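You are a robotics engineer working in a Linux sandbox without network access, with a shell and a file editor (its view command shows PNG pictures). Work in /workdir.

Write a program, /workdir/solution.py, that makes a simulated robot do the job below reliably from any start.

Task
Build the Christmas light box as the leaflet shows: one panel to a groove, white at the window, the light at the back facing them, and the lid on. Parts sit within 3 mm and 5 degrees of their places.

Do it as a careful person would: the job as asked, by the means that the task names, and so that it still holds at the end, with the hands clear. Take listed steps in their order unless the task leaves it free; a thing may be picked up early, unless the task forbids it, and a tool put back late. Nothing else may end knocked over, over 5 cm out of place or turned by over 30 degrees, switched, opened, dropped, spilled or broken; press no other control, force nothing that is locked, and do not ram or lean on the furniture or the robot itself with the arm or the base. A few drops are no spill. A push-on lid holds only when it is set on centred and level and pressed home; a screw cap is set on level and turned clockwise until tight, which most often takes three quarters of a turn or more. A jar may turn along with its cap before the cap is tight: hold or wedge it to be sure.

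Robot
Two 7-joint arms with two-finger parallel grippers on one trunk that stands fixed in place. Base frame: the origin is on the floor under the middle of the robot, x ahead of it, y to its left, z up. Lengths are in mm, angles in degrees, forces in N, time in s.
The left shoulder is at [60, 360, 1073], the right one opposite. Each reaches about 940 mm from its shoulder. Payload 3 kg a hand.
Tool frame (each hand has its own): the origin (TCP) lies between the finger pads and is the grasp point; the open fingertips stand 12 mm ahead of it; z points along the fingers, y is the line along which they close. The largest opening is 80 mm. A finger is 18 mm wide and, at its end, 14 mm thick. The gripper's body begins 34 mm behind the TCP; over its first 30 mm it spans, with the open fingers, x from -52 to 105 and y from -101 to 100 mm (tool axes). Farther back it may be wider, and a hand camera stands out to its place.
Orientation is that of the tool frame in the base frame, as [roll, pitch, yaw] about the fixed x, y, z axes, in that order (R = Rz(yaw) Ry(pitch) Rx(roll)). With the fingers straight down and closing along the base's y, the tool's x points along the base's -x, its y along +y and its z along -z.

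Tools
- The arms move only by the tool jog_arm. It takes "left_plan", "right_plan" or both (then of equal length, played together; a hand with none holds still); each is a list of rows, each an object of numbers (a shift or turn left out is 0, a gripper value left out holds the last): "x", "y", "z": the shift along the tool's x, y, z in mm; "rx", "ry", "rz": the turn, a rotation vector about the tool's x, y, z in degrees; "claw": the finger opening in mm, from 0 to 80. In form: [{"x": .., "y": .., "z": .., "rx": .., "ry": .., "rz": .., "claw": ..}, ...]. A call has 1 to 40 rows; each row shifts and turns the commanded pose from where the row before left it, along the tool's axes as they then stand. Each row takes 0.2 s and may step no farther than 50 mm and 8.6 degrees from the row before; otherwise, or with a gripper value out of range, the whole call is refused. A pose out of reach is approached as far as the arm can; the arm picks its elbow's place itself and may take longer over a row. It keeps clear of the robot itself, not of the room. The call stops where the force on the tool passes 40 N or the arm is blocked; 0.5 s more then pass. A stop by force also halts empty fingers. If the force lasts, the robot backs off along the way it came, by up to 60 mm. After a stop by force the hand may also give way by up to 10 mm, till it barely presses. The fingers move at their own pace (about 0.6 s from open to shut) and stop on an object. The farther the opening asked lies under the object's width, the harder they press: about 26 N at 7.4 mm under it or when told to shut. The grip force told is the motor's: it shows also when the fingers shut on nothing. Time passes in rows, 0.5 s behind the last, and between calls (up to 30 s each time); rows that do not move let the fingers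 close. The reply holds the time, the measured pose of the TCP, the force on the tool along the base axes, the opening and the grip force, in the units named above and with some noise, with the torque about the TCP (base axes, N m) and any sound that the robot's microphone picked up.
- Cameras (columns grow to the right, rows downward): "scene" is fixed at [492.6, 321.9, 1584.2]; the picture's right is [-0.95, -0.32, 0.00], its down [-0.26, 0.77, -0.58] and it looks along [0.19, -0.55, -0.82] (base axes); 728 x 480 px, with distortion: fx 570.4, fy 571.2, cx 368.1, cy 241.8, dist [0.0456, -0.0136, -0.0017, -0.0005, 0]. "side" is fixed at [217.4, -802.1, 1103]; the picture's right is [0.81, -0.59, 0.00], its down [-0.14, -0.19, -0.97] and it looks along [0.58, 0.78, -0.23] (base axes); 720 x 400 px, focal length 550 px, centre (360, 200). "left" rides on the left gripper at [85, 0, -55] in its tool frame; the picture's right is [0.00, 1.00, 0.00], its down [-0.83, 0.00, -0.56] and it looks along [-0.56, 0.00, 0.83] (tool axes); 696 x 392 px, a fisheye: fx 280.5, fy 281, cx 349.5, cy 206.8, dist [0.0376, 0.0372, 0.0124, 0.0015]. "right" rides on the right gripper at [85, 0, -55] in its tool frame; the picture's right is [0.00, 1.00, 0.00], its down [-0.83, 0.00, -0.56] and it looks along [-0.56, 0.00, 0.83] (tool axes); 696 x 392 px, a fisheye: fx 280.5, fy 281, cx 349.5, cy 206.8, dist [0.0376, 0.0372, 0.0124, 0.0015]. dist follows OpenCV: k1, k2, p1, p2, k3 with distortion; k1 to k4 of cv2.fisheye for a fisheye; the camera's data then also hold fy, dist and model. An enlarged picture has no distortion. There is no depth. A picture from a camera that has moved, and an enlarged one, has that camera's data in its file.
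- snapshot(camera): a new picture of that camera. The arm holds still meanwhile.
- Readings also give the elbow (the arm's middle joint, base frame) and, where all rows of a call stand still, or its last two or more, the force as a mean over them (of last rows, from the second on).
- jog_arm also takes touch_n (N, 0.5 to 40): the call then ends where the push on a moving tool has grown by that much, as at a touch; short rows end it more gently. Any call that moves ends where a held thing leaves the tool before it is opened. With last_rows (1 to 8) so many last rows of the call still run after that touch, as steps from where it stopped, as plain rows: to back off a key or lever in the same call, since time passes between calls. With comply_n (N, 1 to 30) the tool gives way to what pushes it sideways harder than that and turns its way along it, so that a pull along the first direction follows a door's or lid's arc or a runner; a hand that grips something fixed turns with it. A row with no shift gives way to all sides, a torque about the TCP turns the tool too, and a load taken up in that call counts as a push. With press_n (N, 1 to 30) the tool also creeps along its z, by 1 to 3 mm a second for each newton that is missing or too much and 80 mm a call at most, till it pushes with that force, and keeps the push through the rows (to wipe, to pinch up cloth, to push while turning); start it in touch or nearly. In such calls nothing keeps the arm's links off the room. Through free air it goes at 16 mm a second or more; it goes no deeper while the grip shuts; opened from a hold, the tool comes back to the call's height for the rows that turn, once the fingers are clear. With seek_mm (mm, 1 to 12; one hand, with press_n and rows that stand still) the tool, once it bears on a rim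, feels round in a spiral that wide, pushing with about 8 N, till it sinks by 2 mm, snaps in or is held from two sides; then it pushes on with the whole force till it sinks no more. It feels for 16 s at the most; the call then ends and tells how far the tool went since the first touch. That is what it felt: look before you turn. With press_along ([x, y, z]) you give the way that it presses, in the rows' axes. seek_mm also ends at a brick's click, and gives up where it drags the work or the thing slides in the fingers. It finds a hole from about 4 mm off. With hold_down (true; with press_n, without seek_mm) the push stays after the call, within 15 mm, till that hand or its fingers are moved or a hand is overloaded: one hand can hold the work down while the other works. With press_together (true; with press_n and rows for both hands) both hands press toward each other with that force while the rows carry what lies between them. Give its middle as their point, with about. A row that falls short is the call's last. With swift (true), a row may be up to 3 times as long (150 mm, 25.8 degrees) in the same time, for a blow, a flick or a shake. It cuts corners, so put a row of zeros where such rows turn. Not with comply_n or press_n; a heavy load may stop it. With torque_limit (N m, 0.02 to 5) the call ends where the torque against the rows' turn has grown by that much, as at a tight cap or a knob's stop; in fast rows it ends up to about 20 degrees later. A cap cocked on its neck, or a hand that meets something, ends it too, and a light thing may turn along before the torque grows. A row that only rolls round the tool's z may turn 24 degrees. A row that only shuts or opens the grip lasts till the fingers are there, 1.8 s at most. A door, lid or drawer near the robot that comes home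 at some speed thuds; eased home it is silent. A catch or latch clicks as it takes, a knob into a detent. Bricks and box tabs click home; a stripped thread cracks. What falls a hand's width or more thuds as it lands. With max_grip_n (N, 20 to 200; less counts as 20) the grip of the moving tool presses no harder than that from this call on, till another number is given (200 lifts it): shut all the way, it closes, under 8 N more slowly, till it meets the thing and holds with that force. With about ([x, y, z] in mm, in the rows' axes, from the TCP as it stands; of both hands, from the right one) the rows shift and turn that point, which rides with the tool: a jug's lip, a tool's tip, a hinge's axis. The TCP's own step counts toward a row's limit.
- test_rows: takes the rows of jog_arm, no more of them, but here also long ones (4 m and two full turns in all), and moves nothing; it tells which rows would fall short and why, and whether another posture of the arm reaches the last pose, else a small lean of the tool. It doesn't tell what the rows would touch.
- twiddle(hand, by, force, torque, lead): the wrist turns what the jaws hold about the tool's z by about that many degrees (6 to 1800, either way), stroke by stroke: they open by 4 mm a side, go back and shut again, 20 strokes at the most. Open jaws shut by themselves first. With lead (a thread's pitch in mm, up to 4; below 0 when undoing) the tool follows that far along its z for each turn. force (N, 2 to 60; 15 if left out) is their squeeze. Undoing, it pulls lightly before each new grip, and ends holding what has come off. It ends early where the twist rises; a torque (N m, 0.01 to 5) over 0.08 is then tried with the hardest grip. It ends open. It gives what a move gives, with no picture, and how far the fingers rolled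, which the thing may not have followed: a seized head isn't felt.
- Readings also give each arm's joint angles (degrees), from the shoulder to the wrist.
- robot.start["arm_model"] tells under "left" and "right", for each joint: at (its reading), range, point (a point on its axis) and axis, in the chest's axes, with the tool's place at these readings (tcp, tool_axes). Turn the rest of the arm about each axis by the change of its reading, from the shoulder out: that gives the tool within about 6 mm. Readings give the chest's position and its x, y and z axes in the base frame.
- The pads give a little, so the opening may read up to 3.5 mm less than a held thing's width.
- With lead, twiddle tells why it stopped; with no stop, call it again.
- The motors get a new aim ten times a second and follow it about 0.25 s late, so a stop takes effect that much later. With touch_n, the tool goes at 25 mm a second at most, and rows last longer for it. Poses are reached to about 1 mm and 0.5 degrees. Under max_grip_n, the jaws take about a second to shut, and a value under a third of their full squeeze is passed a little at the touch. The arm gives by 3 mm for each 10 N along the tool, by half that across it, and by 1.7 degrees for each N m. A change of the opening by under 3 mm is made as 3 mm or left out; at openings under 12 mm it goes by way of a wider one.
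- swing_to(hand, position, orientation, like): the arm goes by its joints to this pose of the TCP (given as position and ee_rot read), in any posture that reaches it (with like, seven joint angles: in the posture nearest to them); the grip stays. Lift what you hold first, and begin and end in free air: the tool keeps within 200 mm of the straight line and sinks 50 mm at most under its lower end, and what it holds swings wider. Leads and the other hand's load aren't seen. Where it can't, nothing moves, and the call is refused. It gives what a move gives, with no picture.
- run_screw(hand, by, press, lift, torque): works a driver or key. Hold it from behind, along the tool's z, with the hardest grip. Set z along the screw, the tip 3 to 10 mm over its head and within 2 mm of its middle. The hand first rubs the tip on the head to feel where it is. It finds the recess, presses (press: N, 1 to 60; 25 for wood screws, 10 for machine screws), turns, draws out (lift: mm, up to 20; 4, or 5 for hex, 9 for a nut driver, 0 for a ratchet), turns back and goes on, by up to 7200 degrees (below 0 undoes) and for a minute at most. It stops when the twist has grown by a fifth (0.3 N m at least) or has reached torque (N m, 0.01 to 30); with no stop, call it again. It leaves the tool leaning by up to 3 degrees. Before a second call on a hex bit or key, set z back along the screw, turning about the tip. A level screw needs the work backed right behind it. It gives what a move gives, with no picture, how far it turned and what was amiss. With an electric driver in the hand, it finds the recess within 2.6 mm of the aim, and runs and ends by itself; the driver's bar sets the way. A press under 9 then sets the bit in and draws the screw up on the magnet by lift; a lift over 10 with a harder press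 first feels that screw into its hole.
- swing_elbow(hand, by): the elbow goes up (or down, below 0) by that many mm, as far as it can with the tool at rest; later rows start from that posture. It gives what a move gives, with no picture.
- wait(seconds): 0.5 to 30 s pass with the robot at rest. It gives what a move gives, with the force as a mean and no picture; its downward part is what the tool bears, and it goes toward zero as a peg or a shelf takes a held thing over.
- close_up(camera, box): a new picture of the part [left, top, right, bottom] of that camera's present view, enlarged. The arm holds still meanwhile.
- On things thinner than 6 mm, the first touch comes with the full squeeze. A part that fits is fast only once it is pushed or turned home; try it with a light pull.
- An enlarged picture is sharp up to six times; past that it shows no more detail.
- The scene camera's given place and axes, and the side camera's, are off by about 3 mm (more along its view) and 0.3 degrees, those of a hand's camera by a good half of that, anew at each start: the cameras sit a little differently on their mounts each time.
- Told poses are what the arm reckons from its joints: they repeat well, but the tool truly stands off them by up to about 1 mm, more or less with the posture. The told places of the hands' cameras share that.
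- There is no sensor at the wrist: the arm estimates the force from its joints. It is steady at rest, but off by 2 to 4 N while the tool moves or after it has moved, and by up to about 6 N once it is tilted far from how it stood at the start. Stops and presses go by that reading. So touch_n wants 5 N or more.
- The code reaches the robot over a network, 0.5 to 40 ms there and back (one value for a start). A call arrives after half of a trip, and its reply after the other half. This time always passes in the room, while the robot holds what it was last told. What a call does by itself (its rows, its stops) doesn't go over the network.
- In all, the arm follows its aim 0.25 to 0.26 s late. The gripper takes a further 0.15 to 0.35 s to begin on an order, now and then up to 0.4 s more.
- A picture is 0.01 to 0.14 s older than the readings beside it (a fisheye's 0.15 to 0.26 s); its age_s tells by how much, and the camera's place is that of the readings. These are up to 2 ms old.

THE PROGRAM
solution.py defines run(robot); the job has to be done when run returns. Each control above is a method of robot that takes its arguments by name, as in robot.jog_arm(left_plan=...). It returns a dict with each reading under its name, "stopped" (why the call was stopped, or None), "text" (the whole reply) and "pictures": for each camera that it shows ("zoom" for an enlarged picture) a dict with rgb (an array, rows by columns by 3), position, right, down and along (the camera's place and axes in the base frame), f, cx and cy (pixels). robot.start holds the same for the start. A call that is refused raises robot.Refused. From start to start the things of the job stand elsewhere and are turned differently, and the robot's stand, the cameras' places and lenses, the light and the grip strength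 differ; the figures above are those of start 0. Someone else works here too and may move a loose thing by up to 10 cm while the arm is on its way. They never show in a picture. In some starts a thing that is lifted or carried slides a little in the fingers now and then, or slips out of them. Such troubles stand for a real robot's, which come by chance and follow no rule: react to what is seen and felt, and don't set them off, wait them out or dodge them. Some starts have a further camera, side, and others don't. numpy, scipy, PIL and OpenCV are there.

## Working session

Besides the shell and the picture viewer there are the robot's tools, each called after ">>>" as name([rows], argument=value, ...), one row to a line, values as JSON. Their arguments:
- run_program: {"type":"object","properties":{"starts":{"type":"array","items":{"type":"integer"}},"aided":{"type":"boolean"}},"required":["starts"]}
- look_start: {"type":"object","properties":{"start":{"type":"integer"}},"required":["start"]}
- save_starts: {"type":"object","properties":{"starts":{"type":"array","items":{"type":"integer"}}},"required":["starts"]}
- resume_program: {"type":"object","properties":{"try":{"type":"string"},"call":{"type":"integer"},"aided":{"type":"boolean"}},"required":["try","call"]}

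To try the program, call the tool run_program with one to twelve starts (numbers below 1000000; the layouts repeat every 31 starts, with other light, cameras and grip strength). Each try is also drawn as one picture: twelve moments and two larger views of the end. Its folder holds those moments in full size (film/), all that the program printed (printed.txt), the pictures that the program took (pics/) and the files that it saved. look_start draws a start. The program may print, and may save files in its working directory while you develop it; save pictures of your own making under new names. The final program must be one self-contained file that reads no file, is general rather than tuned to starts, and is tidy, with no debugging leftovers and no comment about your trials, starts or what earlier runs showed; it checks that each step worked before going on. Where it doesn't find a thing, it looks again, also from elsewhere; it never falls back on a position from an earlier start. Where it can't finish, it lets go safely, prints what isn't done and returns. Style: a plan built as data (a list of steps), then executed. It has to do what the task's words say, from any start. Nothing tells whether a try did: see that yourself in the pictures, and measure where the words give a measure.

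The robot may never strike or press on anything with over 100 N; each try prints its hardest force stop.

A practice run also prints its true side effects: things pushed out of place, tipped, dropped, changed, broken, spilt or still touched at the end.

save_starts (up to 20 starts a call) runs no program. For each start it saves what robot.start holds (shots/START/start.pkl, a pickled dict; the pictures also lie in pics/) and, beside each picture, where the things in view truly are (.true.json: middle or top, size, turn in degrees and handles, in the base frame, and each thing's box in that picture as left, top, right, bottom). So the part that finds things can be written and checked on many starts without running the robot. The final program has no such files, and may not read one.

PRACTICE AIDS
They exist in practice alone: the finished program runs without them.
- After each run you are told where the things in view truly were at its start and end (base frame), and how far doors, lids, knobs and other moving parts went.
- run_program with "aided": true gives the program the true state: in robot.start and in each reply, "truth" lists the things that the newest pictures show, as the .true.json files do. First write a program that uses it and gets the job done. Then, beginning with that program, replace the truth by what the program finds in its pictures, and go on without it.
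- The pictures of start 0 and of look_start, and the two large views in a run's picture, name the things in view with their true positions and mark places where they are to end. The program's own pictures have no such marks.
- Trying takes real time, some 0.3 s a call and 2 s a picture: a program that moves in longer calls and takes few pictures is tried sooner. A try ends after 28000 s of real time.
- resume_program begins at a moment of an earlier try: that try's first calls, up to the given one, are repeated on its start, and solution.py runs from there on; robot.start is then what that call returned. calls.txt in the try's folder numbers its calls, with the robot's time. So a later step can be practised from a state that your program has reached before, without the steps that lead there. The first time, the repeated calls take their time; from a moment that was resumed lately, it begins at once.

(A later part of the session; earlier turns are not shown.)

```bash
cd /workdir; ls dev; cat dev/mk.sh; wc -l dev/*.py; cat dev/s1.py
```

```text
base.py
cand.py
d2.py
data.py
drop.py
e1.py
e2.py
e3.py
e4.py
e5.py
e6_body.py
full.py
full_v1.py
full_v2.py
full_v3.py
head.py
inj.sh
inject.py
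inject2.py
kin.py
l1.py
lay.py
loc.py
mk.sh
mont.py
ov.py
s1.bak
s1.py
s1_new.py
s2.bak
s2.py
s3.bak
s3.py
sol_backup.py
t1.py
t10.py
t11.py
t12.py
t13.py
t14.py
t15.py
t16.py
t17.py
t18.py
t19.py
t2.py
t20.py
t21.py
t22.py
t23.py
t24.py
t25.py
t26.py
t27.py
t28.py
t29.py
t3.py
t30.py
t31.py
t32.py
t33.py
t34.py
t35.py
t36.py
t37.py
t38.py
t39.py
t4.py
t40.py
t5.py
t6.py
t7.py
t8.py
t9.py
tip.py
vis.py
wrap.py
wrap2.py
cd /workdir; cat dev/s1.py dev/s2.py dev/s3.py > dev/full.py; cat dev/full.py ${1:-dev/wrap.py} > solution.py; python -c "import solution"; rm -rf __pycache__
    31 dev/base.py
   765 dev/cand.py
    28 dev/d2.py
    13 dev/data.py
    43 dev/drop.py
    18 dev/e1.py
    38 dev/e2.py
    33 dev/e3.py
   141 dev/e4.py
   101 dev/e5.py
    67 dev/e6_body.py
  1352 dev/full.py
  1275 dev/full_v1.py
  1273 dev/full_v2.py
  1279 dev/full_v3.py
    64 dev/head.py
    26 dev/inject.py
    30 dev/inject2.py
    16 dev/kin.py
     7 dev/l1.py
    14 dev/lay.py
    20 dev/loc.py
    11 dev/mont.py
     9 dev/ov.py
   560 dev/s1.py
   537 dev/s1_new.py
   239 dev/s2.py
   553 dev/s3.py
  1094 dev/sol_backup.py
    20 dev/t1.py
    19 dev/t10.py
    21 dev/t11.py
    13 dev/t12.py
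     9 dev/t13.py
    14 dev/t14.py
    34 dev/t15.py
     8 dev/t16.py
    16 dev/t17.py
    12 dev/t18.py
    23 dev/t19.py
    13 dev/t2.py
    24 dev/t20.py
    17 dev/t21.py
    18 dev/t22.py
    11 dev/t23.py
    23 dev/t24.py
    17 dev/t25.py
    30 dev/t26.py
    11 dev/t27.py
    16 dev/t28.py
    21 dev/t29.py
    20 dev/t3.py
    13 dev/t30.py
    38 dev/t31.py
    12 dev/t32.py
    11 dev/t33.py
    27 dev/t34.py
    13 dev/t35.py
    39 dev/t36.py
    16 dev/t37.py
    13 dev/t38.py
     5 dev/t39.py
     9 dev/t4.py
     9 dev/t40.py
    20 dev/t5.py
    15 dev/t6.py
    23 dev/t7.py
     8 dev/t8.py
    17 dev/t9.py
    29 dev/tip.py
    29 dev/vis.py
    80 dev/wrap.py
   109 dev/wrap2.py
 10582 total
"""Builds the Christmas light box: eight panels into their grooves, then the lid.

Lengths are in mm, angles in degrees. A flat pose is (x, y, yaw) on the table. In a thing's
own frame x runs along its width and y towards its back.
"""
from collections import namedtuple
from copy import copy
from itertools import product

import cv2
import numpy as np
from scipy.ndimage import gaussian_filter
from scipy.optimize import linear_sum_assignment
from scipy.spatial.transform import Rotation

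# ---------------------------------------------------------------------------- the kit

TABLE_Z = 740.0
RIM_Z = 838.0
HALF_INSIDE = 62.5
PANEL_WIDTH, PANEL_HEIGHT = 124.0, 92.0
PANEL_TOP = 839.0                       # of a panel in its stand
LID_ON_Z = 841.0                        # the lid's top when it sits on the case
SLOTS = (-99.0, -33.0, 33.0, 99.0)      # along a stand
WORK_AREA = (730, -170), (240, 390)     # middle and half size of the table's part that is searched
FARTHEST_X = 880.0                      # the leaflet stands behind this

# A colour is (ln R/G, ln B/G), less that of the table.
WOOD, RED, PALE = (0.41, -0.15), (1.45, 0.28), (0.23, 0.11)

Panel = namedtuple("Panel", "name colour groove solid thickness chamfer size",
                   defaults=[False, 2.0, 4.0, (PANEL_WIDTH, PANEL_HEIGHT)])
PANELS = [                              # the leaflet's order, from the window to the back
    Panel("white snowman", PALE, -45.2),
    Panel("green fir", (-0.55, -0.33), -33.2),
    Panel("red cottage", (1.35, 0.20), -21.2),
    Panel("gold deer", (0.51, -0.95), -9.2),
    Panel("teal forest", (-0.70, 0.09), 2.8),
    Panel("purple mountain", (0.35, 0.48), 14.8),
    Panel("blue sky", (-0.20, 0.65), 26.8, True),
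    Panel("light", PALE, 43.4, True, 10.0, 1.0),
]


def rectangle(width, depth):
    """The four sides of a rectangle about the origin."""
    corners = np.array([(1, 1), (-1, 1), (-1, -1), (1, -1)]) * (width / 2, depth / 2)
    return np.stack([corners, np.roll(corners, -1, 0)], 1)


def rib_lines():
    """The edges of the ribs' tops, which tell the case's front from its back."""
    lines = []
    for side in (-1, 1):
        root, tip = side * HALF_INSIDE, side * (HALF_INSIDE - 6)
        for panel in PANELS[:7]:
            near, far = panel.groove + 3.85, panel.groove + 8.15
            lines += [[(root, near), (tip, near)], [(tip, near), (tip, far)], [(tip, far), (root, far)]]
    return np.array(lines)


Shape = namedtuple("Shape", "size top lines colour skirt", defaults=[0])
RIM = Shape((133, 112), RIM_Z, np.vstack([rectangle(133, 112), rectangle(125, 104)]), WOOD)
CASE = RIM._replace(lines=np.vstack([RIM.lines, rib_lines()]))
STAND = Shape((142, 240), 760.0, rectangle(142, 240), WOOD)
LID = Shape((141, 120), 754.0, rectangle(141, 120), RED, 14)
LID_AS_PANEL = Panel("lid", RED, None, True, size=LID.size)

# ---------------------------------------------------------------------------- geometry


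def turn(vector):
    return Rotation.from_rotvec(np.asarray(vector, float), degrees=True).as_matrix()


def turn_between(first, second):
    """The rotation vector, in the first frame's axes, that leads to the second."""
    return Rotation.from_matrix(first.T @ second).as_rotvec(degrees=True)


def down(yaw, tilt=0.0):
    """Axes with z downward and x towards yaw; tilt lowers the +x side."""
    return turn([0, 0, yaw]) @ np.diag([1.0, -1.0, -1.0]) @ turn([0, -tilt, 0])


def yaw_of(axes):
    return np.degrees(np.arctan2(axes[1, 0], axes[0, 0]))


def tilt_of(axes):
    """How far z is off straight down."""
    return np.degrees(np.arctan2(np.hypot(*axes[:2, 2]), -axes[2, 2]))


def wrap(angle, period=360.0):
    return (angle + period / 2) % period - period / 2


def on(pose, x, y, z):
    """Points of a thing's own frame in the base frame; everything broadcasts."""
    c, s = np.cos(np.radians(pose[2])), np.sin(np.radians(pose[2]))
    return np.stack(np.broadcast_arrays(pose[0] + c * x - s * y, pose[1] + s * x + c * y, z), -1)


def along_lines(lines, spacing):
    """Evenly spread points on these lines, each with its line's direction."""
    points, directions = [], []
    for start, end in lines:
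        length = np.linalg.norm(end - start)
        count = max(1, round(length / spacing))
        points.append(start + np.outer((np.arange(count) + 0.5) / count, end - start))
        directions.append(np.tile((end - start) / length, (count, 1)))
    return np.vstack(points), np.vstack(directions)


# ---------------------------------------------------------------------------- seeing


class View:
    """A picture from the hand's camera, with the hand as it stood."""

    def __init__(self, picture, position, axes, opening):
        self.image = cv2.GaussianBlur(np.asarray(picture["rgb"], np.float32), (0, 0), 0.7)
        self.origin = np.array(picture["position"], float)
        self.frame = np.array([picture[k] for k in ("right", "down", "along")], float)
        self.focal = np.array([picture["f"], picture.get("fy", picture["f"])])
        self.centre = np.array([picture["cx"], picture["cy"]])
        self.fisheye = picture["dist"] if picture.get("model") == "fisheye" else None
        self.position, self.axes, self.opening = position, axes, opening
        self.clear = np.zeros(self.image.shape[:2], np.uint8)
        self.clear[4:-4, 4:-4] = 1
        if self.fisheye is not None:
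            self.clear &= cv2.circle(np.zeros_like(self.clear), self.centre.astype(int), 335, 1, -1)

    def cover(self, outline):
        """Marks the part of the picture that a held thing hides."""
        polygon = [self.project(outline).round().astype(np.int32)]
        cv2.fillPoly(self.clear, polygon, 0)
        cv2.polylines(self.clear, polygon, True, 0, 9)

    def relative_to(self, origin, axes):
        """The same view with all places told in another frame."""
        view = copy(self)
        view.origin, view.position = (self.origin - origin) @ axes, (self.position - origin) @ axes
        view.frame, view.axes = self.frame @ axes, axes.T @ self.axes
        return view

    def project(self, points):
        ray = (points - self.origin) @ self.frame.T
        if self.fisheye is None:
            scale = 1 / np.maximum(ray[..., 2], 1e-3)
        else:
            radius = np.hypot(ray[..., 0], ray[..., 1]) + 1e-9
            angle = np.arctan2(radius, ray[..., 2])
            scale = angle * np.polyval([*self.fisheye[::-1], 1], angle ** 2) / radius
        return ray[..., :2] * scale[..., None] * self.focal + self.centre

    def shows(self, points):
        """Whether the points lie in the picture and are not behind the gripper."""
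        pixels = np.clip(self.project(points), 0, np.array(self.clear.shape[::-1]) - 1).astype(int)
        inside = self.clear[pixels[..., 1], pixels[..., 0]] > 0
        eye = (self.origin - self.position) @ self.axes
        ray = (points - self.origin) @ self.axes
        hit = eye + ray * ((10 - eye[0]) / np.minimum(ray[..., :1], -1e-6))    # on the fingers' flank
        finger = (hit[..., 2] < 16) & (np.abs(hit[..., 1]) < self.opening / 2 + 20 + np.maximum(0, -hit[..., 2]))
        return inside & ~finger & (hit[..., 2] > -26)

    def read(self, pixels):
        flat = pixels.reshape(-1, pixels.shape[-2], 2).astype(np.float32)
        colours = cv2.remap(self.image, flat, None, cv2.INTER_LINEAR, borderMode=cv2.BORDER_REPLICATE)
        return colours.reshape(*pixels.shape[:-1], 3)

    def colours(self, points):
        return self.read(self.project(points))


def chroma(colours):
    logs = np.log(colours + 2)
    return logs[..., ::2] - logs[..., 1:2]


def likeness(colours, table, colour, spread=0.12):
    """From 0 to 1: how well these pixels match one of the kit's colours."""
    miss = np.linalg.norm(chroma(colours) - table - colour, axis=-1)
    return np.exp(-0.5 * (miss / (spread + 0.15 * np.linalg.norm(colour))) ** 2)


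def kinds(colours, table):
    """How far each pixel belongs to each of the panels rather than to wood, table or the others."""
    known = np.array([panel.colour for panel in PANELS[:7]] + [WOOD, (0, 0)])
    miss = np.linalg.norm((chroma(colours) - table)[..., None, :] - known, axis=-1)
    weights = 1 / ((miss / (0.5 + np.linalg.norm(known, axis=1))) ** 4 + 1e-3)
    return (weights / weights.sum(-1, keepdims=True))[..., [0, 1, 2, 3, 4, 5, 6, 0]]


def level_grid(centre, half, step, z):
    xs, ys = (centre[i] + step * np.arange(-round(half[i] / step), round(half[i] / step) + 1) for i in (0, 1))
    return np.stack(np.broadcast_arrays(xs[:, None], ys, z), -1)


def table_colour(views, centre, half):
    """The chroma of the green table top in this light."""
    grid = level_grid(centre, half, 5, TABLE_Z)
    seen = np.vstack([chroma(view.colours(grid))[view.shows(grid)] for view in views])
    return np.median(seen[(seen[:, 0] < -0.08) & (seen[:, 0] > -0.45) & (seen[:, 1] < 0.05)], 0)


def table_front(views, table):
    """The x of the table's front edge."""
    grid = level_grid((600, WORK_AREA[0][1]), (150, 300), 3, TABLE_Z)
    green = np.max([likeness(view.colours(grid), table, (0, 0), 0.08) * view.shows(grid) for view in views], 0)
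    return grid[np.argmax(green.mean(1) > 0.3), 0, 0]


def search(views, shape, centre, half, yaws, step, table=None):
    """Scores every place within half of centre by how well the shape's top edges fit the views.

    With the table's colour given, the shape's own colour counts as well. Returns the
    best flat pose at each place, and its score.
    """
    reach = round((np.hypot(*shape.size) / 2 + 14) / step)
    grid = level_grid(centre, np.array(half) + reach * step, step, shape.top)
    field, count = np.zeros((*grid.shape[:2], 3), np.float32), np.zeros(grid.shape[:2], np.float32)
    for view in views:
        colours, shown = view.colours(grid), view.shows(grid)
        dx, dy = np.gradient(np.sqrt(colours), axis=(0, 1))
        doubled = np.stack([(dx * dx - dy * dy).sum(-1), 2 * (dx * dy).sum(-1)], -1)   # twice the edge's angle
        strength = np.linalg.norm(doubled, axis=-1, keepdims=True) + 1e-9
        field[..., :2] += doubled / (strength + 0.3 * np.sqrt(strength * step)) * shown[..., None]
        if table is not None:
            field[..., 2] += likeness(colours, table, shape.colour) * shown
        count += shown
    field /= np.maximum(count, (len(views) + 1) / 2)[..., None]

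    points, directions = along_lines(shape.lines, step / 2)
    within, beyond = (along_lines(rectangle(*np.add(shape.size, more)), step / 2)[0] for more in (-6, 16))
    scores = []
    for yaw in yaws:
        kernel = np.zeros((2 * reach + 1, 2 * reach + 1, 3), np.float32)
        normal = 2 * (np.arctan2(directions[:, 1], directions[:, 0]) + np.radians(yaw + 90))
        for channel, spots, weight in ((0, points, np.cos(normal)), (1, points, np.sin(normal)),
                                       (2, within, 0.7), (2, beyond, -0.7)):
            cells = np.round(on((0, 0, yaw), *spots.T, 0) / step).astype(int) + reach
            np.add.at(kernel, (cells[:, 0], cells[:, 1], channel), weight / len(spots))
        scores.append(cv2.matchTemplate(field, kernel, cv2.TM_CCORR))
    poses = grid[reach:-reach, reach:-reach].copy()
    poses[..., 2] = np.asarray(yaws)[np.argmax(scores, 0)]
    return poses.reshape(-1, 3), np.max(scores, 0).ravel()


def nearest_edges(view, points, directions, reach):
    """For each point of an outline, the picture's strongest edge across it within reach pixels.

    Returns the pixels found, the outline's normals there and a weight from 0 to 1.
    """
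    pixels = view.project(points)
    tangents = view.project(points + 0.1 * directions) - pixels
    tangents /= np.linalg.norm(tangents, axis=-1, keepdims=True) + 1e-12
    normals = tangents[:, ::-1] * (1, -1)
    offsets = np.arange(-reach - 1, reach + 1.1, 0.5)
    across = pixels[:, None] + offsets[:, None] * normals[:, None]
    profile = sum(view.read(across + shift * tangents[:, None]) for shift in (-1, 0, 1)) / 3
    slope = np.linalg.norm(profile[:, 2:] - profile[:, :-2], axis=-1)
    before, peak, after = slope[:, :-2], slope[:, 1:-1], slope[:, 2:]
    merit = peak * (peak >= before) * (peak >= after) * np.exp(-(offsets[2:-2] / reach) ** 2)
    best = (np.arange(len(points)), merit.argmax(1))
    bend = np.maximum(2 * peak - before - after, 1e-6)[best]
    offset = offsets[2:-2][best[1]] + 0.25 * np.clip((after - before)[best] / bend, -1, 1)
    weight = np.clip((peak[best] - 2) / 4, 0, 1) * (merit[best] > 0)
    return pixels + offset[:, None] * normals, normals, weight


def adjust(misses, weight, values, guess, doubt):
    """Robust least squares: brings misses(values), in pixels, to zero near the guess."""
    for scale in (2.0, 1.0, 0.6, 0.6):
        miss = misses(values)
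        slopes = np.stack([(misses(values + 1e-3 * unit) - miss) / 1e-3 for unit in np.diag(doubt)], 1)
< truncated lines 432-447 >
...nes(shape.lines, 2.0)
    outward = on((0, 0, pose[2] - 90), *directions.T, 0)
    drops = [shape.skirt * (((view.origin - on(pose, *spots.T, z)) * outward).sum(1) > 0) for view in views]
    guess, values = np.array([*pose, z, 0, 0], float), np.array([*pose, z, *slant], float)
    doubt = np.array([5, 5, 3, 4, play, play])

    def place(v):
        rise = np.radians(v[4:])
        return [on(v, *(spots + drop[:, None] * rise).T, v[3] + spots @ rise - drop) for drop in drops]

    for reach in reaches:
        lines = on((0, 0, values[2]), *directions.T, 0)
        found = [nearest_edges(view, points, lines, reach) for view, points in zip(views, place(values))]
        shown = np.concatenate([view.shows(points) for view, points in zip(views, place(values))])
        weight = np.concatenate([edges[2] for edges in found]) * shown

        def misses(v):
            return np.concatenate([((view.project(points) - pixels) * normals).sum(1)
                                   for view, points, (pixels, normals, _) in zip(views, place(v), found)])

        values = adjust(misses, weight, values, guess, doubt)
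    share = (weight * (np.abs(misses(values)) < 0.8)).sum() / max(shown.sum(), 0.3 * len(shown))
    return Sighting(values[:3], values[3], values[4:], share)


def track(view, shape, pose, table, half=10, swing=4):
    """Finds the shape near where it was last seen. The camera's mount is not exact, so three heights are tried."""
    sightings = []
    for z in shape.top + np.array([-3, 0, 3]):
        poses, scores = search([view], shape._replace(top=z), pose, (half, half),
                               pose[2] + np.arange(-swing, swing + 0.1), 0.7, table)
        sightings.append(fit_top([view], shape, poses[scores.argmax()], z))
    return max(sightings, key=lambda sighting: sighting.share)


def find(views, shape, table, count=1):
    """Up to count things of this shape anywhere in the work area, as flat poses."""
    poses, scores = search(views, shape, *WORK_AREA, np.arange(-180, 0, 2), 2, table)
    found = []
    while len(found) < count and scores.max() > 0.55:
        pose = poses[scores.argmax()]
        found.append(fit_top(views, shape, pose, shape.top).pose)
        scores[np.linalg.norm(poses[:, :2] - pose[:2], axis=1) < min(shape.size)] = 0
    return found


def face_front(view, rim):
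    """Turns a sighting of the rim so that its front is the window's side, as the ribs show; or None."""
    ribs = RIM._replace(top=rim.z, lines=rib_lines())
    poses = [rim.pose, rim.pose + (0, 0, 180)]
    scores = [search([view], ribs, pose, (0.5, 0.5), [pose[2]], 0.5)[1].max() for pose in poses]
    return rim._replace(pose=poses[np.argmax(scores)]) if np.ptp(scores) > 0.2 else None


def slot_contents(views, stand, slot, table):
    """For each panel, how much of its colour stands in this slot."""
    face = on(stand, np.arange(-60, 61, 3)[:, None], slot, np.arange(764, PANEL_TOP, 3)).reshape(-1, 3)
    normal = on((0, 0, stand[2]), 0, 1, 0)
    frontal = [view.shows(face) * ((face - view.origin) @ normal / ((face - view.origin) ** 2).sum(1)) ** 2
               for view in views]
    colours = np.vstack([view.colours(face) for view in views])
    return np.average(kinds(colours, table), 0, np.concatenate(frontal) + 1e-15)


def edge_brightness(views, stand, slot):
    """The brightness of the darkest line along the top of what stands in this slot."""
    tops = on(stand, np.arange(-55, 56, 3), slot + np.arange(-6, 7)[:, None], PANEL_TOP)
    return min(np.median(np.concatenate([view.colours(top)[view.shows(top)] for view in views])) for top in tops)


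def groove_filling(view, case, panel, table):
    """How much of the groove's length shows the panel's top edge, level with the rim."""
    strips = on(case.pose, np.arange(-54, 55, 2), panel.groove + np.arange(-3, 3.1, 0.5)[:, None], case.z - 1)
    return kinds(view.colours(strips), table)[..., PANELS.index(panel)].mean(1).max()


def box_outline(view, centre, axes, size):
    """The edges that bound a box in this view, as lines in the box's own frame."""
    corners = np.array([(x, y, z) for x in (-.5, .5) for y in (-.5, .5) for z in (-.5, .5)]) * size
    pixels = view.project(centre + corners @ axes.T).astype(np.float32)
    hull = corners[cv2.convexHull(pixels, returnPoints=False).ravel()]
    return np.stack([hull, np.roll(hull, -1, 0)], 1)


def strip_end(view, end, inner, across):
    """The first sharp change of colour on the way out from inner past the strip's end.

    Where, off the expected place, the strip only gets brighter and goes on, a shadow ends.
    Returns the pixel, the way's direction and whether there is such a change.
    """
    tip, root, left, right = view.project(np.array([end, inner, end - across / 2, end + across / 2]))
    way = (tip - root) / np.linalg.norm(tip - root)
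    offsets = np.arange(-150, 110, 0.7)
    path = tip + offsets[:, None] * way
    half = np.linalg.norm(right - left) / 2
    lanes = np.array([-half - 5, *np.linspace(-0.5, 0.5, 5) * half, half + 5])
    colours = view.read(path + lanes[:, None, None] * way[::-1] * (1, -1)) + 6
    middle = colours[1:-1].mean(0)
    brightness = np.linalg.norm(middle, axis=1)
    hue, shade = middle / brightness[:, None], np.log(brightness)
    ridge = np.linalg.norm(middle - colours[::6], axis=-1).min(0) / brightness
    at = np.arange(15, len(path) - 15)
    rise = shade[at + 3] - shade[at - 3]
    goes_on = np.clip((ridge[at + 7] + ridge[at + 11] + ridge[at + 15]) / 0.3, 0, 1)
    shadow = goes_on * (rise > 0) * (np.abs(offsets[at]) > 6)
    sharp = np.clip(np.sign(rise) * (1.5 * rise - (shade[at + 9] - shade[at - 9]) / 2), 0, np.abs(rise))
    tint = np.maximum(np.linalg.norm(hue[at + 3] - hue[at - 3], axis=1) - 0.15 * rise * shadow, 0)
    change = np.hypot(tint, 0.5 * sharp * (1 - shadow))
    change /= max(0.05, 4 * np.median(change[:100])) * (1 + (offsets[at] / 60) ** 2)
    change *= np.minimum(ridge[at - 7], ridge[at - 15]) > 0.04      # only a strip that is seen can end,
    change *= ~np.maximum.accumulate((ridge[at - 7] < 0.04) & (offsets[at] > 0))    # and none that has faded out
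    first = np.argmax(change > 1)
    peak = first + change[first:first + 7].argmax()
    return path[at[peak]], way, change[peak] > 1


# The middle of a held thing's top, and its axes, in the hand's frame.
Hold = namedtuple("Hold", "top axes")


def fit_held_panel(view, end_views, panel, gripped, last):
    """Fits the outline of the held panel, which the hand's camera sees edge-on as a strip.

    gripped is the hold that the hand took, last the one that was last seen. The strip's sides
    give the panel's place across; its ends, the far top corner and the near foot, tell how the
    panel lies between the pads. Returns the hold now, and the share of the sides that fits.
    """
    top, axes = view.position + view.axes @ gripped.top, view.axes @ gripped.axes
    size = np.array([PANEL_WIDTH, panel.thickness, PANEL_HEIGHT])
    doubt = np.array([1.5, 2, 4, 1, 2, 1, 0.03, 0.3])      # shift, turn, thickness (share), blur (pixels)
    ends = np.array([(-0.5, 0, -0.5), (0.5, 0, 0.5 - panel.chamfer / PANEL_HEIGHT)]) * size
    corner = np.array([0.5, 0, -0.5]) * size

    def pose(v):
        turned = axes @ turn(v[3:6])
        return top + axes @ v[:3] + turned[:, 2] * size[2] / 2, turned

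    def place(v, spots):
        middle, turned = pose(v)
        return middle + spots * (1, 1 + v[6], 1) @ turned.T

    def sides(v):
        lines = box_outline(view, *pose(v), size)
        spots, directions = along_lines(lines[lines[:, 0, 1] == lines[:, 1, 1]], 0.25)
        rows = view.project(place(v, spots))[:, 1] // 2
        keep = (np.diff(rows, prepend=0) != 0) & (np.linalg.norm(spots[:, None] - ends, axis=2).min(1) > 12)
        return spots[keep], directions[keep]

    def contrast(v):
        pixels = view.project(place(v, sides(v)[0]))
        return np.minimum(np.linalg.norm(view.read(pixels + (1, 0)) - view.read(pixels - (1, 0)), axis=1), 25).mean()

    def fit_from(along, lower, roll):
        values = max((np.array([along, y, lower + z, lean, roll, 0, 0, 0]) for y in np.arange(-3.6, 3.7, 0.2)
                      for z in (-3, 0, 3, 7) for lean in (-0.5, 0, 0.5)), key=contrast)
        values[2] = lower
        for reach in (5, 4, 3, 2, 2):
            spots, directions = sides(values)
            pixels, normals, weight = nearest_edges(view, place(values, spots), directions @ pose(values)[1].T, reach)
            tips = [strip_end(close, *place(values, np.array([end, corner])), axes[:, 1] * panel.thickness)
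                    for close, end in zip(end_views, ends)]

            def misses(v):
                beside = ((view.project(place(v, spots)) - pixels) * normals).sum(1)
                beyond = [(close.project(end) - tip[0]) @ tip[1]
                          for close, end, tip in zip(end_views, place(v, ends), tips)]
                return np.append(beside + v[7] * np.sign(normals[:, 0] * spots[:, 1]), np.divide(beyond, 50))

            trust = [400 * (tip[2] and reach < 5) for tip in tips]
            values = adjust(misses, np.append(0.1 * weight, trust), values, np.zeros(8), doubt)
        share = np.mean(weight * (np.abs(misses(values)[:len(spots)]) < 1))
        return values, share * (abs(values[6]) < 0.08)      # a false end shows as a wrong thickness

    slid, fits = (last.top - gripped.top) @ gripped.axes, []
    for start in (slid[0], slid[2], turn_between(gripped.axes, last.axes)[1]), (0, 0, 0), (0, 0, -6), (0, 0, 6):
        fits.append(fit_from(*start))
        if fits[-1][1] > 0.75:
            break
    values, share = max(fits, key=lambda fit: fit[1])
    view.cover(place(values, box_outline(view, *pose(values), size)[:, 0]))
    return Hold(gripped.top + gripped.axes @ values[:3], gripped.axes @ turn(values[3:6])), share


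def far_corner(hold):
    """The held panel's top corner that lies away from the camera, in the hand's frame."""
    return hold.top - hold.axes[:, 0] * PANEL_WIDTH / 2


def far_end_shift(view, panel, hold):
    """By how many mm the held panel's far top corner is off the place where the hold has it."""
    end, axes = view.position + view.axes @ far_corner(hold), view.axes @ hold.axes
    pixel, way, found = strip_end(view, end, end + axes[:, 0] * PANEL_WIDTH, axes[:, 1] * panel.thickness)
    return found * abs((view.project(end) - pixel) @ way) * ((end - view.origin) @ view.frame[2]) / view.focal[0]


def fit_lid(view, top, axes, table):
    """Fits the lid near this top and these axes: first to the border of what is red, then to the picture's own edges.

    Returns its top, its axes and the share of the edges that fit.
    """
    frame = axes @ down(0)
    view = view.relative_to(top, frame)
    red = copy(view)
    red.image = np.dstack([cv2.GaussianBlur(np.float32(100 * likeness(view.image, table, RED)), (0, 0), 1.5)] * 3)
    starts = [Sighting(np.zeros(3), 0, (0, 0), 0)]
    starts += [fit_top([red], LID, np.zeros(3), z, 2, (24, 16, 8, 4)) for z in (-8, -4, 0, 5)]
    lid = max((fit_top([view], LID, start.pose, start.z, 2, (3, 2, 2), start.slant) for start in starts),
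              key=lambda sighting: sighting.share)
    turned = turn([0, 0, lid.pose[2]]) @ turn([lid.slant[1], -lid.slant[0], 0])
    return top + frame @ on(lid.pose, 0, 0, lid.z), frame @ turned @ down(0), lid.share


def colour_cloud(views, panel, table, grid):
    """For each point in space, how far the views agree that it has the panel's colour."""
    kind = np.argmin([np.linalg.norm(np.subtract(known.colour, panel.colour)) for known in PANELS])
    total, count = np.zeros(grid.shape[:-1]), np.zeros(grid.shape[:-1])
    for view in views:
        marked, shown = copy(view), view.shows(grid)
        marked.image = np.float32(kinds(view.image, table)[..., [kind] * 3])
        total += marked.colours(grid)[..., 0] * shown
        count += shown
    return (total / np.maximum(count, len(views) / 2)) ** 2


def locate_panel(views, panel, table, near, upright):
    """Finds a loose panel in any attitude near this place; upright are its axes as last known.

    Random poses are improved step by step until the panel's border has its colour and the
    surroundings have not. Returns its middle, its axes and how clearly it shows, from 0 to 1;
    its foot and one side may be hidden.
    """
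    step, counts, random = 2.5, (140, 140, 84), np.random.default_rng(0)
    origin = np.append(near[:2] - step * counts[0] / 2, TABLE_Z - 10)
    grid = origin + step * np.moveaxis(np.indices(counts), 0, -1)
    cloud = colour_cloud(views, panel, table, grid)
    rings = np.array([rectangle(*np.add(panel.size, more)) for more in (-8, 8, -34)])
    spots = np.insert(np.linspace(rings[..., 0, :], rings[..., 1, :], 12, axis=2), 1, 0, axis=-1)

    def contrasts(field, middles, frames):
        """Across the foot, a side, the top and the other side; and across the top of the window."""
        cells = (middles[:, None] + spots.reshape(-1, 3) @ frames.transpose(0, 2, 1) - origin) / step + 0.5
        cells = np.clip(cells, 0, np.array(counts) - 1).astype(int)
        border, outside, inside = field[tuple(cells.T)].reshape(*spots.shape[:3], -1).mean(2)
        return np.vstack([border - outside, border[2] - inside[2] * (not panel.solid)])

    def merit(field, middles, frames):
        likely = (np.linalg.norm((middles - near)[:, :2], axis=1) < 130) & (middles[:, 0] < FARTHEST_X)
        likely &= (middles[:, 2] > origin[2]) & (middles[:, 2] < RIM_Z + 0.6 * PANEL_HEIGHT)
        return contrasts(field, middles, frames).mean(0) * likely

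    frames = upright @ turn(random.normal(size=(30000, 3)) * random.choice((20, 90), (30000, 1)))
    anchors = random.choice(grid.reshape(-1, 3), len(frames), p=cloud.ravel() ** 2 / (cloud ** 2).sum())
    middles = anchors - np.einsum("nij,nj->ni", frames, random.choice(spots[0].reshape(-1, 3), len(frames)))
    for blur, keep, rounds in ((1.5, 1500, 40), (1.2, 400, 60), (0.8, 60, 300), (0.6, 10, 300)):
        field = gaussian_filter(cloud, blur)
        merits = merit(field, middles, frames)
        middles, frames, merits = (values[merits.argsort()[-keep:]] for values in (middles, frames, merits))
        for _ in range(rounds):
            shifts, twists = 3 * blur * random.random((keep, 1)) * random.normal(size=(2, keep, 3))
            tried = middles + shifts, frames @ turn(twists)
            gain = merit(field, *tried) - merits
            middles[gain > 0], frames[gain > 0] = tried[0][gain > 0], tried[1][gain > 0]
            merits += np.maximum(gain, 0)
    middle = middles[merits.argmax()]
    twins = frames[merits.argmax()] * np.array([(1, 1, 1), (-1, -1, 1), (-1, 1, -1), (1, -1, -1)])[:, None]
    liking = merit(field, np.tile(middle, (4, 1)), twins) + 0.05 * (twins * upright).sum((1, 2))
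    axes = twins[liking.argmax()]
    return middle, axes, np.sort(contrasts(field, middle[None], axes[None])[1:, 0])[1]
```

```bash
cd /workdir; cat dev/s2.py
```

```text
# ---------------------------------------------------------------------------- the arms

SHOULDER = np.array([60.0, -360.0, 1073.0])     # of the right arm, which does the work
TOUCH = 8                                       # N; a push that ends a careful move
LOW_Z = 890.0                                   # below this the hand comes down by feel


class Setback(Exception):
    """A step did not work out. It is tried again after a fresh look at the table."""


def spare_reach(position, axes):
    """How much farther the right arm could still stretch in this pose."""
    wrist = position - 207 * axes[:, 2] - SHOULDER
    ahead = wrist @ axes[:, 2]
    return 719.4 - np.hypot(np.sqrt(wrist @ wrist - ahead ** 2) - 88, ahead)


def wrist_yaw(position, axes):
    """The hand's yaw, counted on from the middle of the gap in the last joint's range; and that middle."""
    gap = np.degrees(np.arctan2(*(position - SHOULDER)[1::-1])) + 45
    return gap + (yaw_of(axes) - gap) % 360, gap


def reaches(position, axes, spare):
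    yaw, gap = wrist_yaw(position, axes)
    return spare_reach(position, axes) >= spare and abs(yaw - gap - 180) <= 158 - spare / 2


def within_reach(position, axes, spare=10):
    """The pose, drawn towards the shoulder where the arm is too short for it."""
    back = (SHOULDER - position) * (1, 1, 0)
    return position + back / np.linalg.norm(back) * max(0, spare - spare_reach(position, axes)), axes


class Arm:
    def __init__(self, robot, side):
        self.robot, self.side = robot, side
        self.read(robot.start)

    def read(self, reply):
        self.position = np.array(reply[f"{self.side}_position"], float)
        self.axes = Rotation.from_euler("xyz", reply[f"{self.side}_ee_rot"], degrees=True).as_matrix()
        self.opening = reply[f"{self.side}_width"]

    def jog(self, rows, **options):
        """Plays the rows; returns why they were stopped, or None."""
        for first in range(0, len(rows), 40):
            try:
                reply = self.robot.jog_arm(**{f"{self.side}_plan": rows[first:first + 40]}, **options)
            except self.robot.Refused as refusal:
                raise Setback(f"a move was refused ({refusal})") from refusal
            self.read(reply)
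            if reply["stopped"]:
                return reply["stopped"]
        return None

    def rows(self, way, step, swing):
        """Rows through these poses, of at most step mm and swing degrees each."""
        rows, position, axes = [], self.position, self.axes
        for goal, goal_axes in way:
            shift, twist = goal - position, turn_between(axes, goal_axes)
            count = int(max(np.linalg.norm(shift) / step, np.linalg.norm(twist) / swing)) + 1
            for done in range(count):
                row = np.append(shift @ axes @ turn(twist * done / count), twist) / count
                rows.append(dict(zip(("x", "y", "z", "rx", "ry", "rz"), row.tolist())))
            position, axes = goal, goal_axes
        return rows

    def move(self, *way, step=40, swing=8, claw=None, **options):
        rows = self.rows(way, step, swing) + [{"x": 0}]
        if claw is not None:
            rows[0]["claw"] = claw
        stop = self.jog(rows, **options)
        if stop:
            raise Setback(stop)
        if np.linalg.norm(self.position - way[-1][0]) > 6:
            raise Setback("the hand did not get to its place")

    def feel(self, *way, step=4, swing=2, force=TOUCH):
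        """Moves slowly until the hand meets something; returns why it stopped early, or None."""
        return self.jog(self.rows(way, step, swing), touch_n=force)

    def approach(self, *way):
        """Moves slowly to a place where nothing should be in the way."""
        stop = self.feel(*way, step=10)
        if stop and (way[-1][0] - self.position) @ self.axes[:, 2] > 2:
            raise Setback(stop)

    def travel(self, position, axes, height, step=40, claw=None):
        """Rises to height, crosses over, turning the way round that the wrist allows, and comes down."""
        ends = [(self.position, self.axes), (position, axes)]
        marks = np.array([[*place[:2], max(place[2], height), wrist_yaw(place, frame)[0],
                           *turn_between(down(yaw_of(frame)), frame)] for place, frame in ends])
        change = marks[1] - marks[0]
        count = int(max(np.linalg.norm(change[:3]) / (step - 2), np.linalg.norm(change[3:]) / 7.5)) + 1
        way = [(mark[:3], down(mark[3]) @ turn(mark[4:])) for mark in np.linspace(*marks, count + 1)]
        above = np.append(position[:2], max(position[2], LOW_Z))
        self.move(*(within_reach(*pose, 4) for pose in way), (above, axes), step=step, claw=claw)
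        if position[2] < LOW_Z:
            self.approach((position, axes))

    def rise(self, height, **options):
        self.move(within_reach(np.append(self.position[:2], max(height, self.position[2])), self.axes, 1), **options)

    def holding(self, top, axes):
        """The hold on a thing that is now at this place, with these axes."""
        return Hold((top - self.position) @ self.axes, self.axes.T @ axes)

    def grip(self, opening):
        self.jog([{"claw": opening}])

    def look(self, box=None):
        """A picture from the hand's camera; with a box, that part of it enlarged."""
        if box is None:
            picture = self.robot.snapshot(camera=self.side)["pictures"][self.side]
        else:
            picture = self.robot.close_up(camera=self.side, box=box)["pictures"]["zoom"]
        return View(picture, self.position, self.axes, self.opening)


# ---------------------------------------------------------------------------- poses of the hand

TILT = 10                   # of the hand on a panel: gains reach and shows the camera the panel's near edge
ROLL = 4                    # of a panel on its way in, so that one corner enters first
PANEL_GRIP_Z = 830.0
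KNOB_GRIP_Z = 770.0         # the fingertips stay off the lid's top
KNOB_WIDTH, KNOB_TOP = 21.0, 779.0
CLEAR_Z = 900.0             # the empty hand passes over everything at this height
CARRY_Z = 950.0             # and a held panel at this
RELEASE_Z = 854.0           # the fingertips stay just over the rim and the other panels
STRIP_BOX = [150, 0, 546, 392]      # the part of the picture with the held panel and the case
END_BOXES = [265, 330, 435, 392], [265, 0, 435, 150]        # with the panel's far top corner, and its near foot

# Where the hand takes a thing: x, y, z and yaw in the thing's frame, the hand's tilt, the width between the fingers.
Grip = namedtuple("Grip", "x y z yaw tilt width")
CASE_GRIPS = [Grip(x, y, 832, yaw + flip, 0, width) for flip in (0, 180)
              for x, y, yaw, width in [(0, -54, 0, 4), (0, 54, 0, 4), (-61.5, -3, 90, 10), (61.5, -3, 90, 10)]]


def panel_grip(panel, slot):
    return Grip(0, slot, PANEL_GRIP_Z, 0, TILT, panel.thickness)


def panel_hold(along=0, tilt=TILT):
    """The hold on a panel's top edge, so far along from its middle."""
    axes = turn([0, tilt, 0])
    return Hold(axes @ (-along, 0, PANEL_GRIP_Z - PANEL_TOP), axes)


RETRIEVAL_HOLDS = [panel_hold(), panel_hold(0, -10), *(panel_hold(along, along) for along in (30, -30, 50, -50))]
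KNOB_HOLDS = [Hold(np.array([0, 0, KNOB_GRIP_Z + 2 - LID.top]), turn([0, 0, spin])) for spin in range(0, 360, 15)]


def hand_on(pose, grip, above=0):
    return on(pose, grip.x, grip.y, grip.z + above), down(pose[2] + grip.yaw, grip.tilt)


def hand_holding(hold, top, axes):
    """The hand's pose that brings the held thing's top to this place, with these axes."""
    hand = axes @ hold.axes.T
    return top - hand @ hold.top, hand


def over_groove(case, rim, groove, hold, inset, height, roll):
    """The hand's pose with the panel's near bottom corner inset from the wall and at height over the rim."""
    axes = down(case[2], roll)
    corner = on(case, HALF_INSIDE - inset, groove, rim + height)
    return hand_holding(hold, corner - axes @ (PANEL_WIDTH / 2, 0, PANEL_HEIGHT), axes)


def case_in_reach(case, panels, spare):
    """Whether these panels and the lid can be put in place with the case standing so."""
    poses = [over_groove(case, RIM_Z, panel.groove, panel_hold(), 0, height, roll)
             for panel in panels[:1] + panels[-1:] for height, roll in ((18, ROLL), (-70, 0))]
    return all(reaches(*pose, spare) for pose in poses + [(on(case, 0, 0, CLEAR_Z), down(180))])


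def panels_in_reach(stand, grips, spare):
    return all(reaches(*hand_on(stand, grip, above), spare) for grip in grips for above in (0, CARRY_Z - grip.z))


def hand_points(opening):
    """Points all over the fingers and the front of the gripper's body, in the hand's frame."""
    fingers = [(x, side * y, z) for x, side, z in product((-9, 0, 9), (-1, 1), range(-32, 13, 4))
               for y in opening / 2 + np.linspace(0, 14 + max(0, -z), 9)]
    return np.array(fingers + list(product(range(-52, 106, 6), range(-101, 102, 6), range(-34, -95, -20))))


def plan_retrieval(holds, width, places, blocks):
    """The first of these holds, with an opening, that the hand can have on a thing in all these places; or None.

    A place is the thing's top and axes. The hand keeps off the blocks, each a footprint and
    the height of its top.
    """
    def free(position, axes, opening):
        points = position + hand_points(opening) @ axes.T
        hits = [(np.abs((points - (*pose[:2], 0)) @ down(pose[2]))[:, :2] < np.add(size, 4) / 2).all(1)
                & (points[:, 2] < height + 2) for (pose, size), height in blocks]
        return axes[2, 2] < -0.3 and reaches(position, axes, 4) and not np.any(hits)

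    for room, hold in product((26, 12), holds):
        if all(free(*hand_holding(hold, *place), width + room) for place in places):
            return hold, width + room
    return None


def part(pose, x, y, *size):
    """The footprint, a flat pose and a size, of a rectangle at this place in a thing's own frame."""
    return (*on(pose, x, y, 0)[:2], pose[2]), size


def clearance(first, second):
    """How far apart two footprints are at least. A pose's three values may be arrays."""
    gaps = []
    for (pose, size), (other, extent) in ((first, second), (second, first)):
        offset = np.abs(on((0, 0, -pose[2]), other[0] - pose[0], other[1] - pose[1], 0))
        c, s = (np.abs(function(np.radians(other[2] - pose[2]))) for function in (np.cos, np.sin))
        gaps += [offset[..., i] - (size[i] + c * extent[i] + s * extent[1 - i]) / 2 for i in (0, 1)]
    return np.max(gaps, 0)


def ways_to_slide(thing, others, turns, front):
    """The straight ways over the table that are open to the thing, each a row of poses; the shortest come first.

    The thing keeps off the others, stays well behind the table's front edge and comes no
    nearer to the leaflet.
    """
    pose, size = thing.footprint
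    shifts = np.array(list(product(range(-180, 1, 5), range(-90, 91, 5), turns)))
    ways = np.linspace([pose], pose + shifts[np.linalg.norm(shifts * (1, 1.3, 1.5), axis=1).argsort()], 7, axis=1)
    back = on(ways.T[..., None], *rectangle(*size)[:, 0].T, 0)[..., 0].max(-1)
    free = (back <= back[0] + 4) & (ways.T[0] >= min(pose[0], front + min(size) / 4))
    for other in others:
        gaps = clearance((ways.T, size), other.footprint)
        free &= gaps >= np.minimum(5, gaps[0] - 1)
    return ways[free.all(0)]
```

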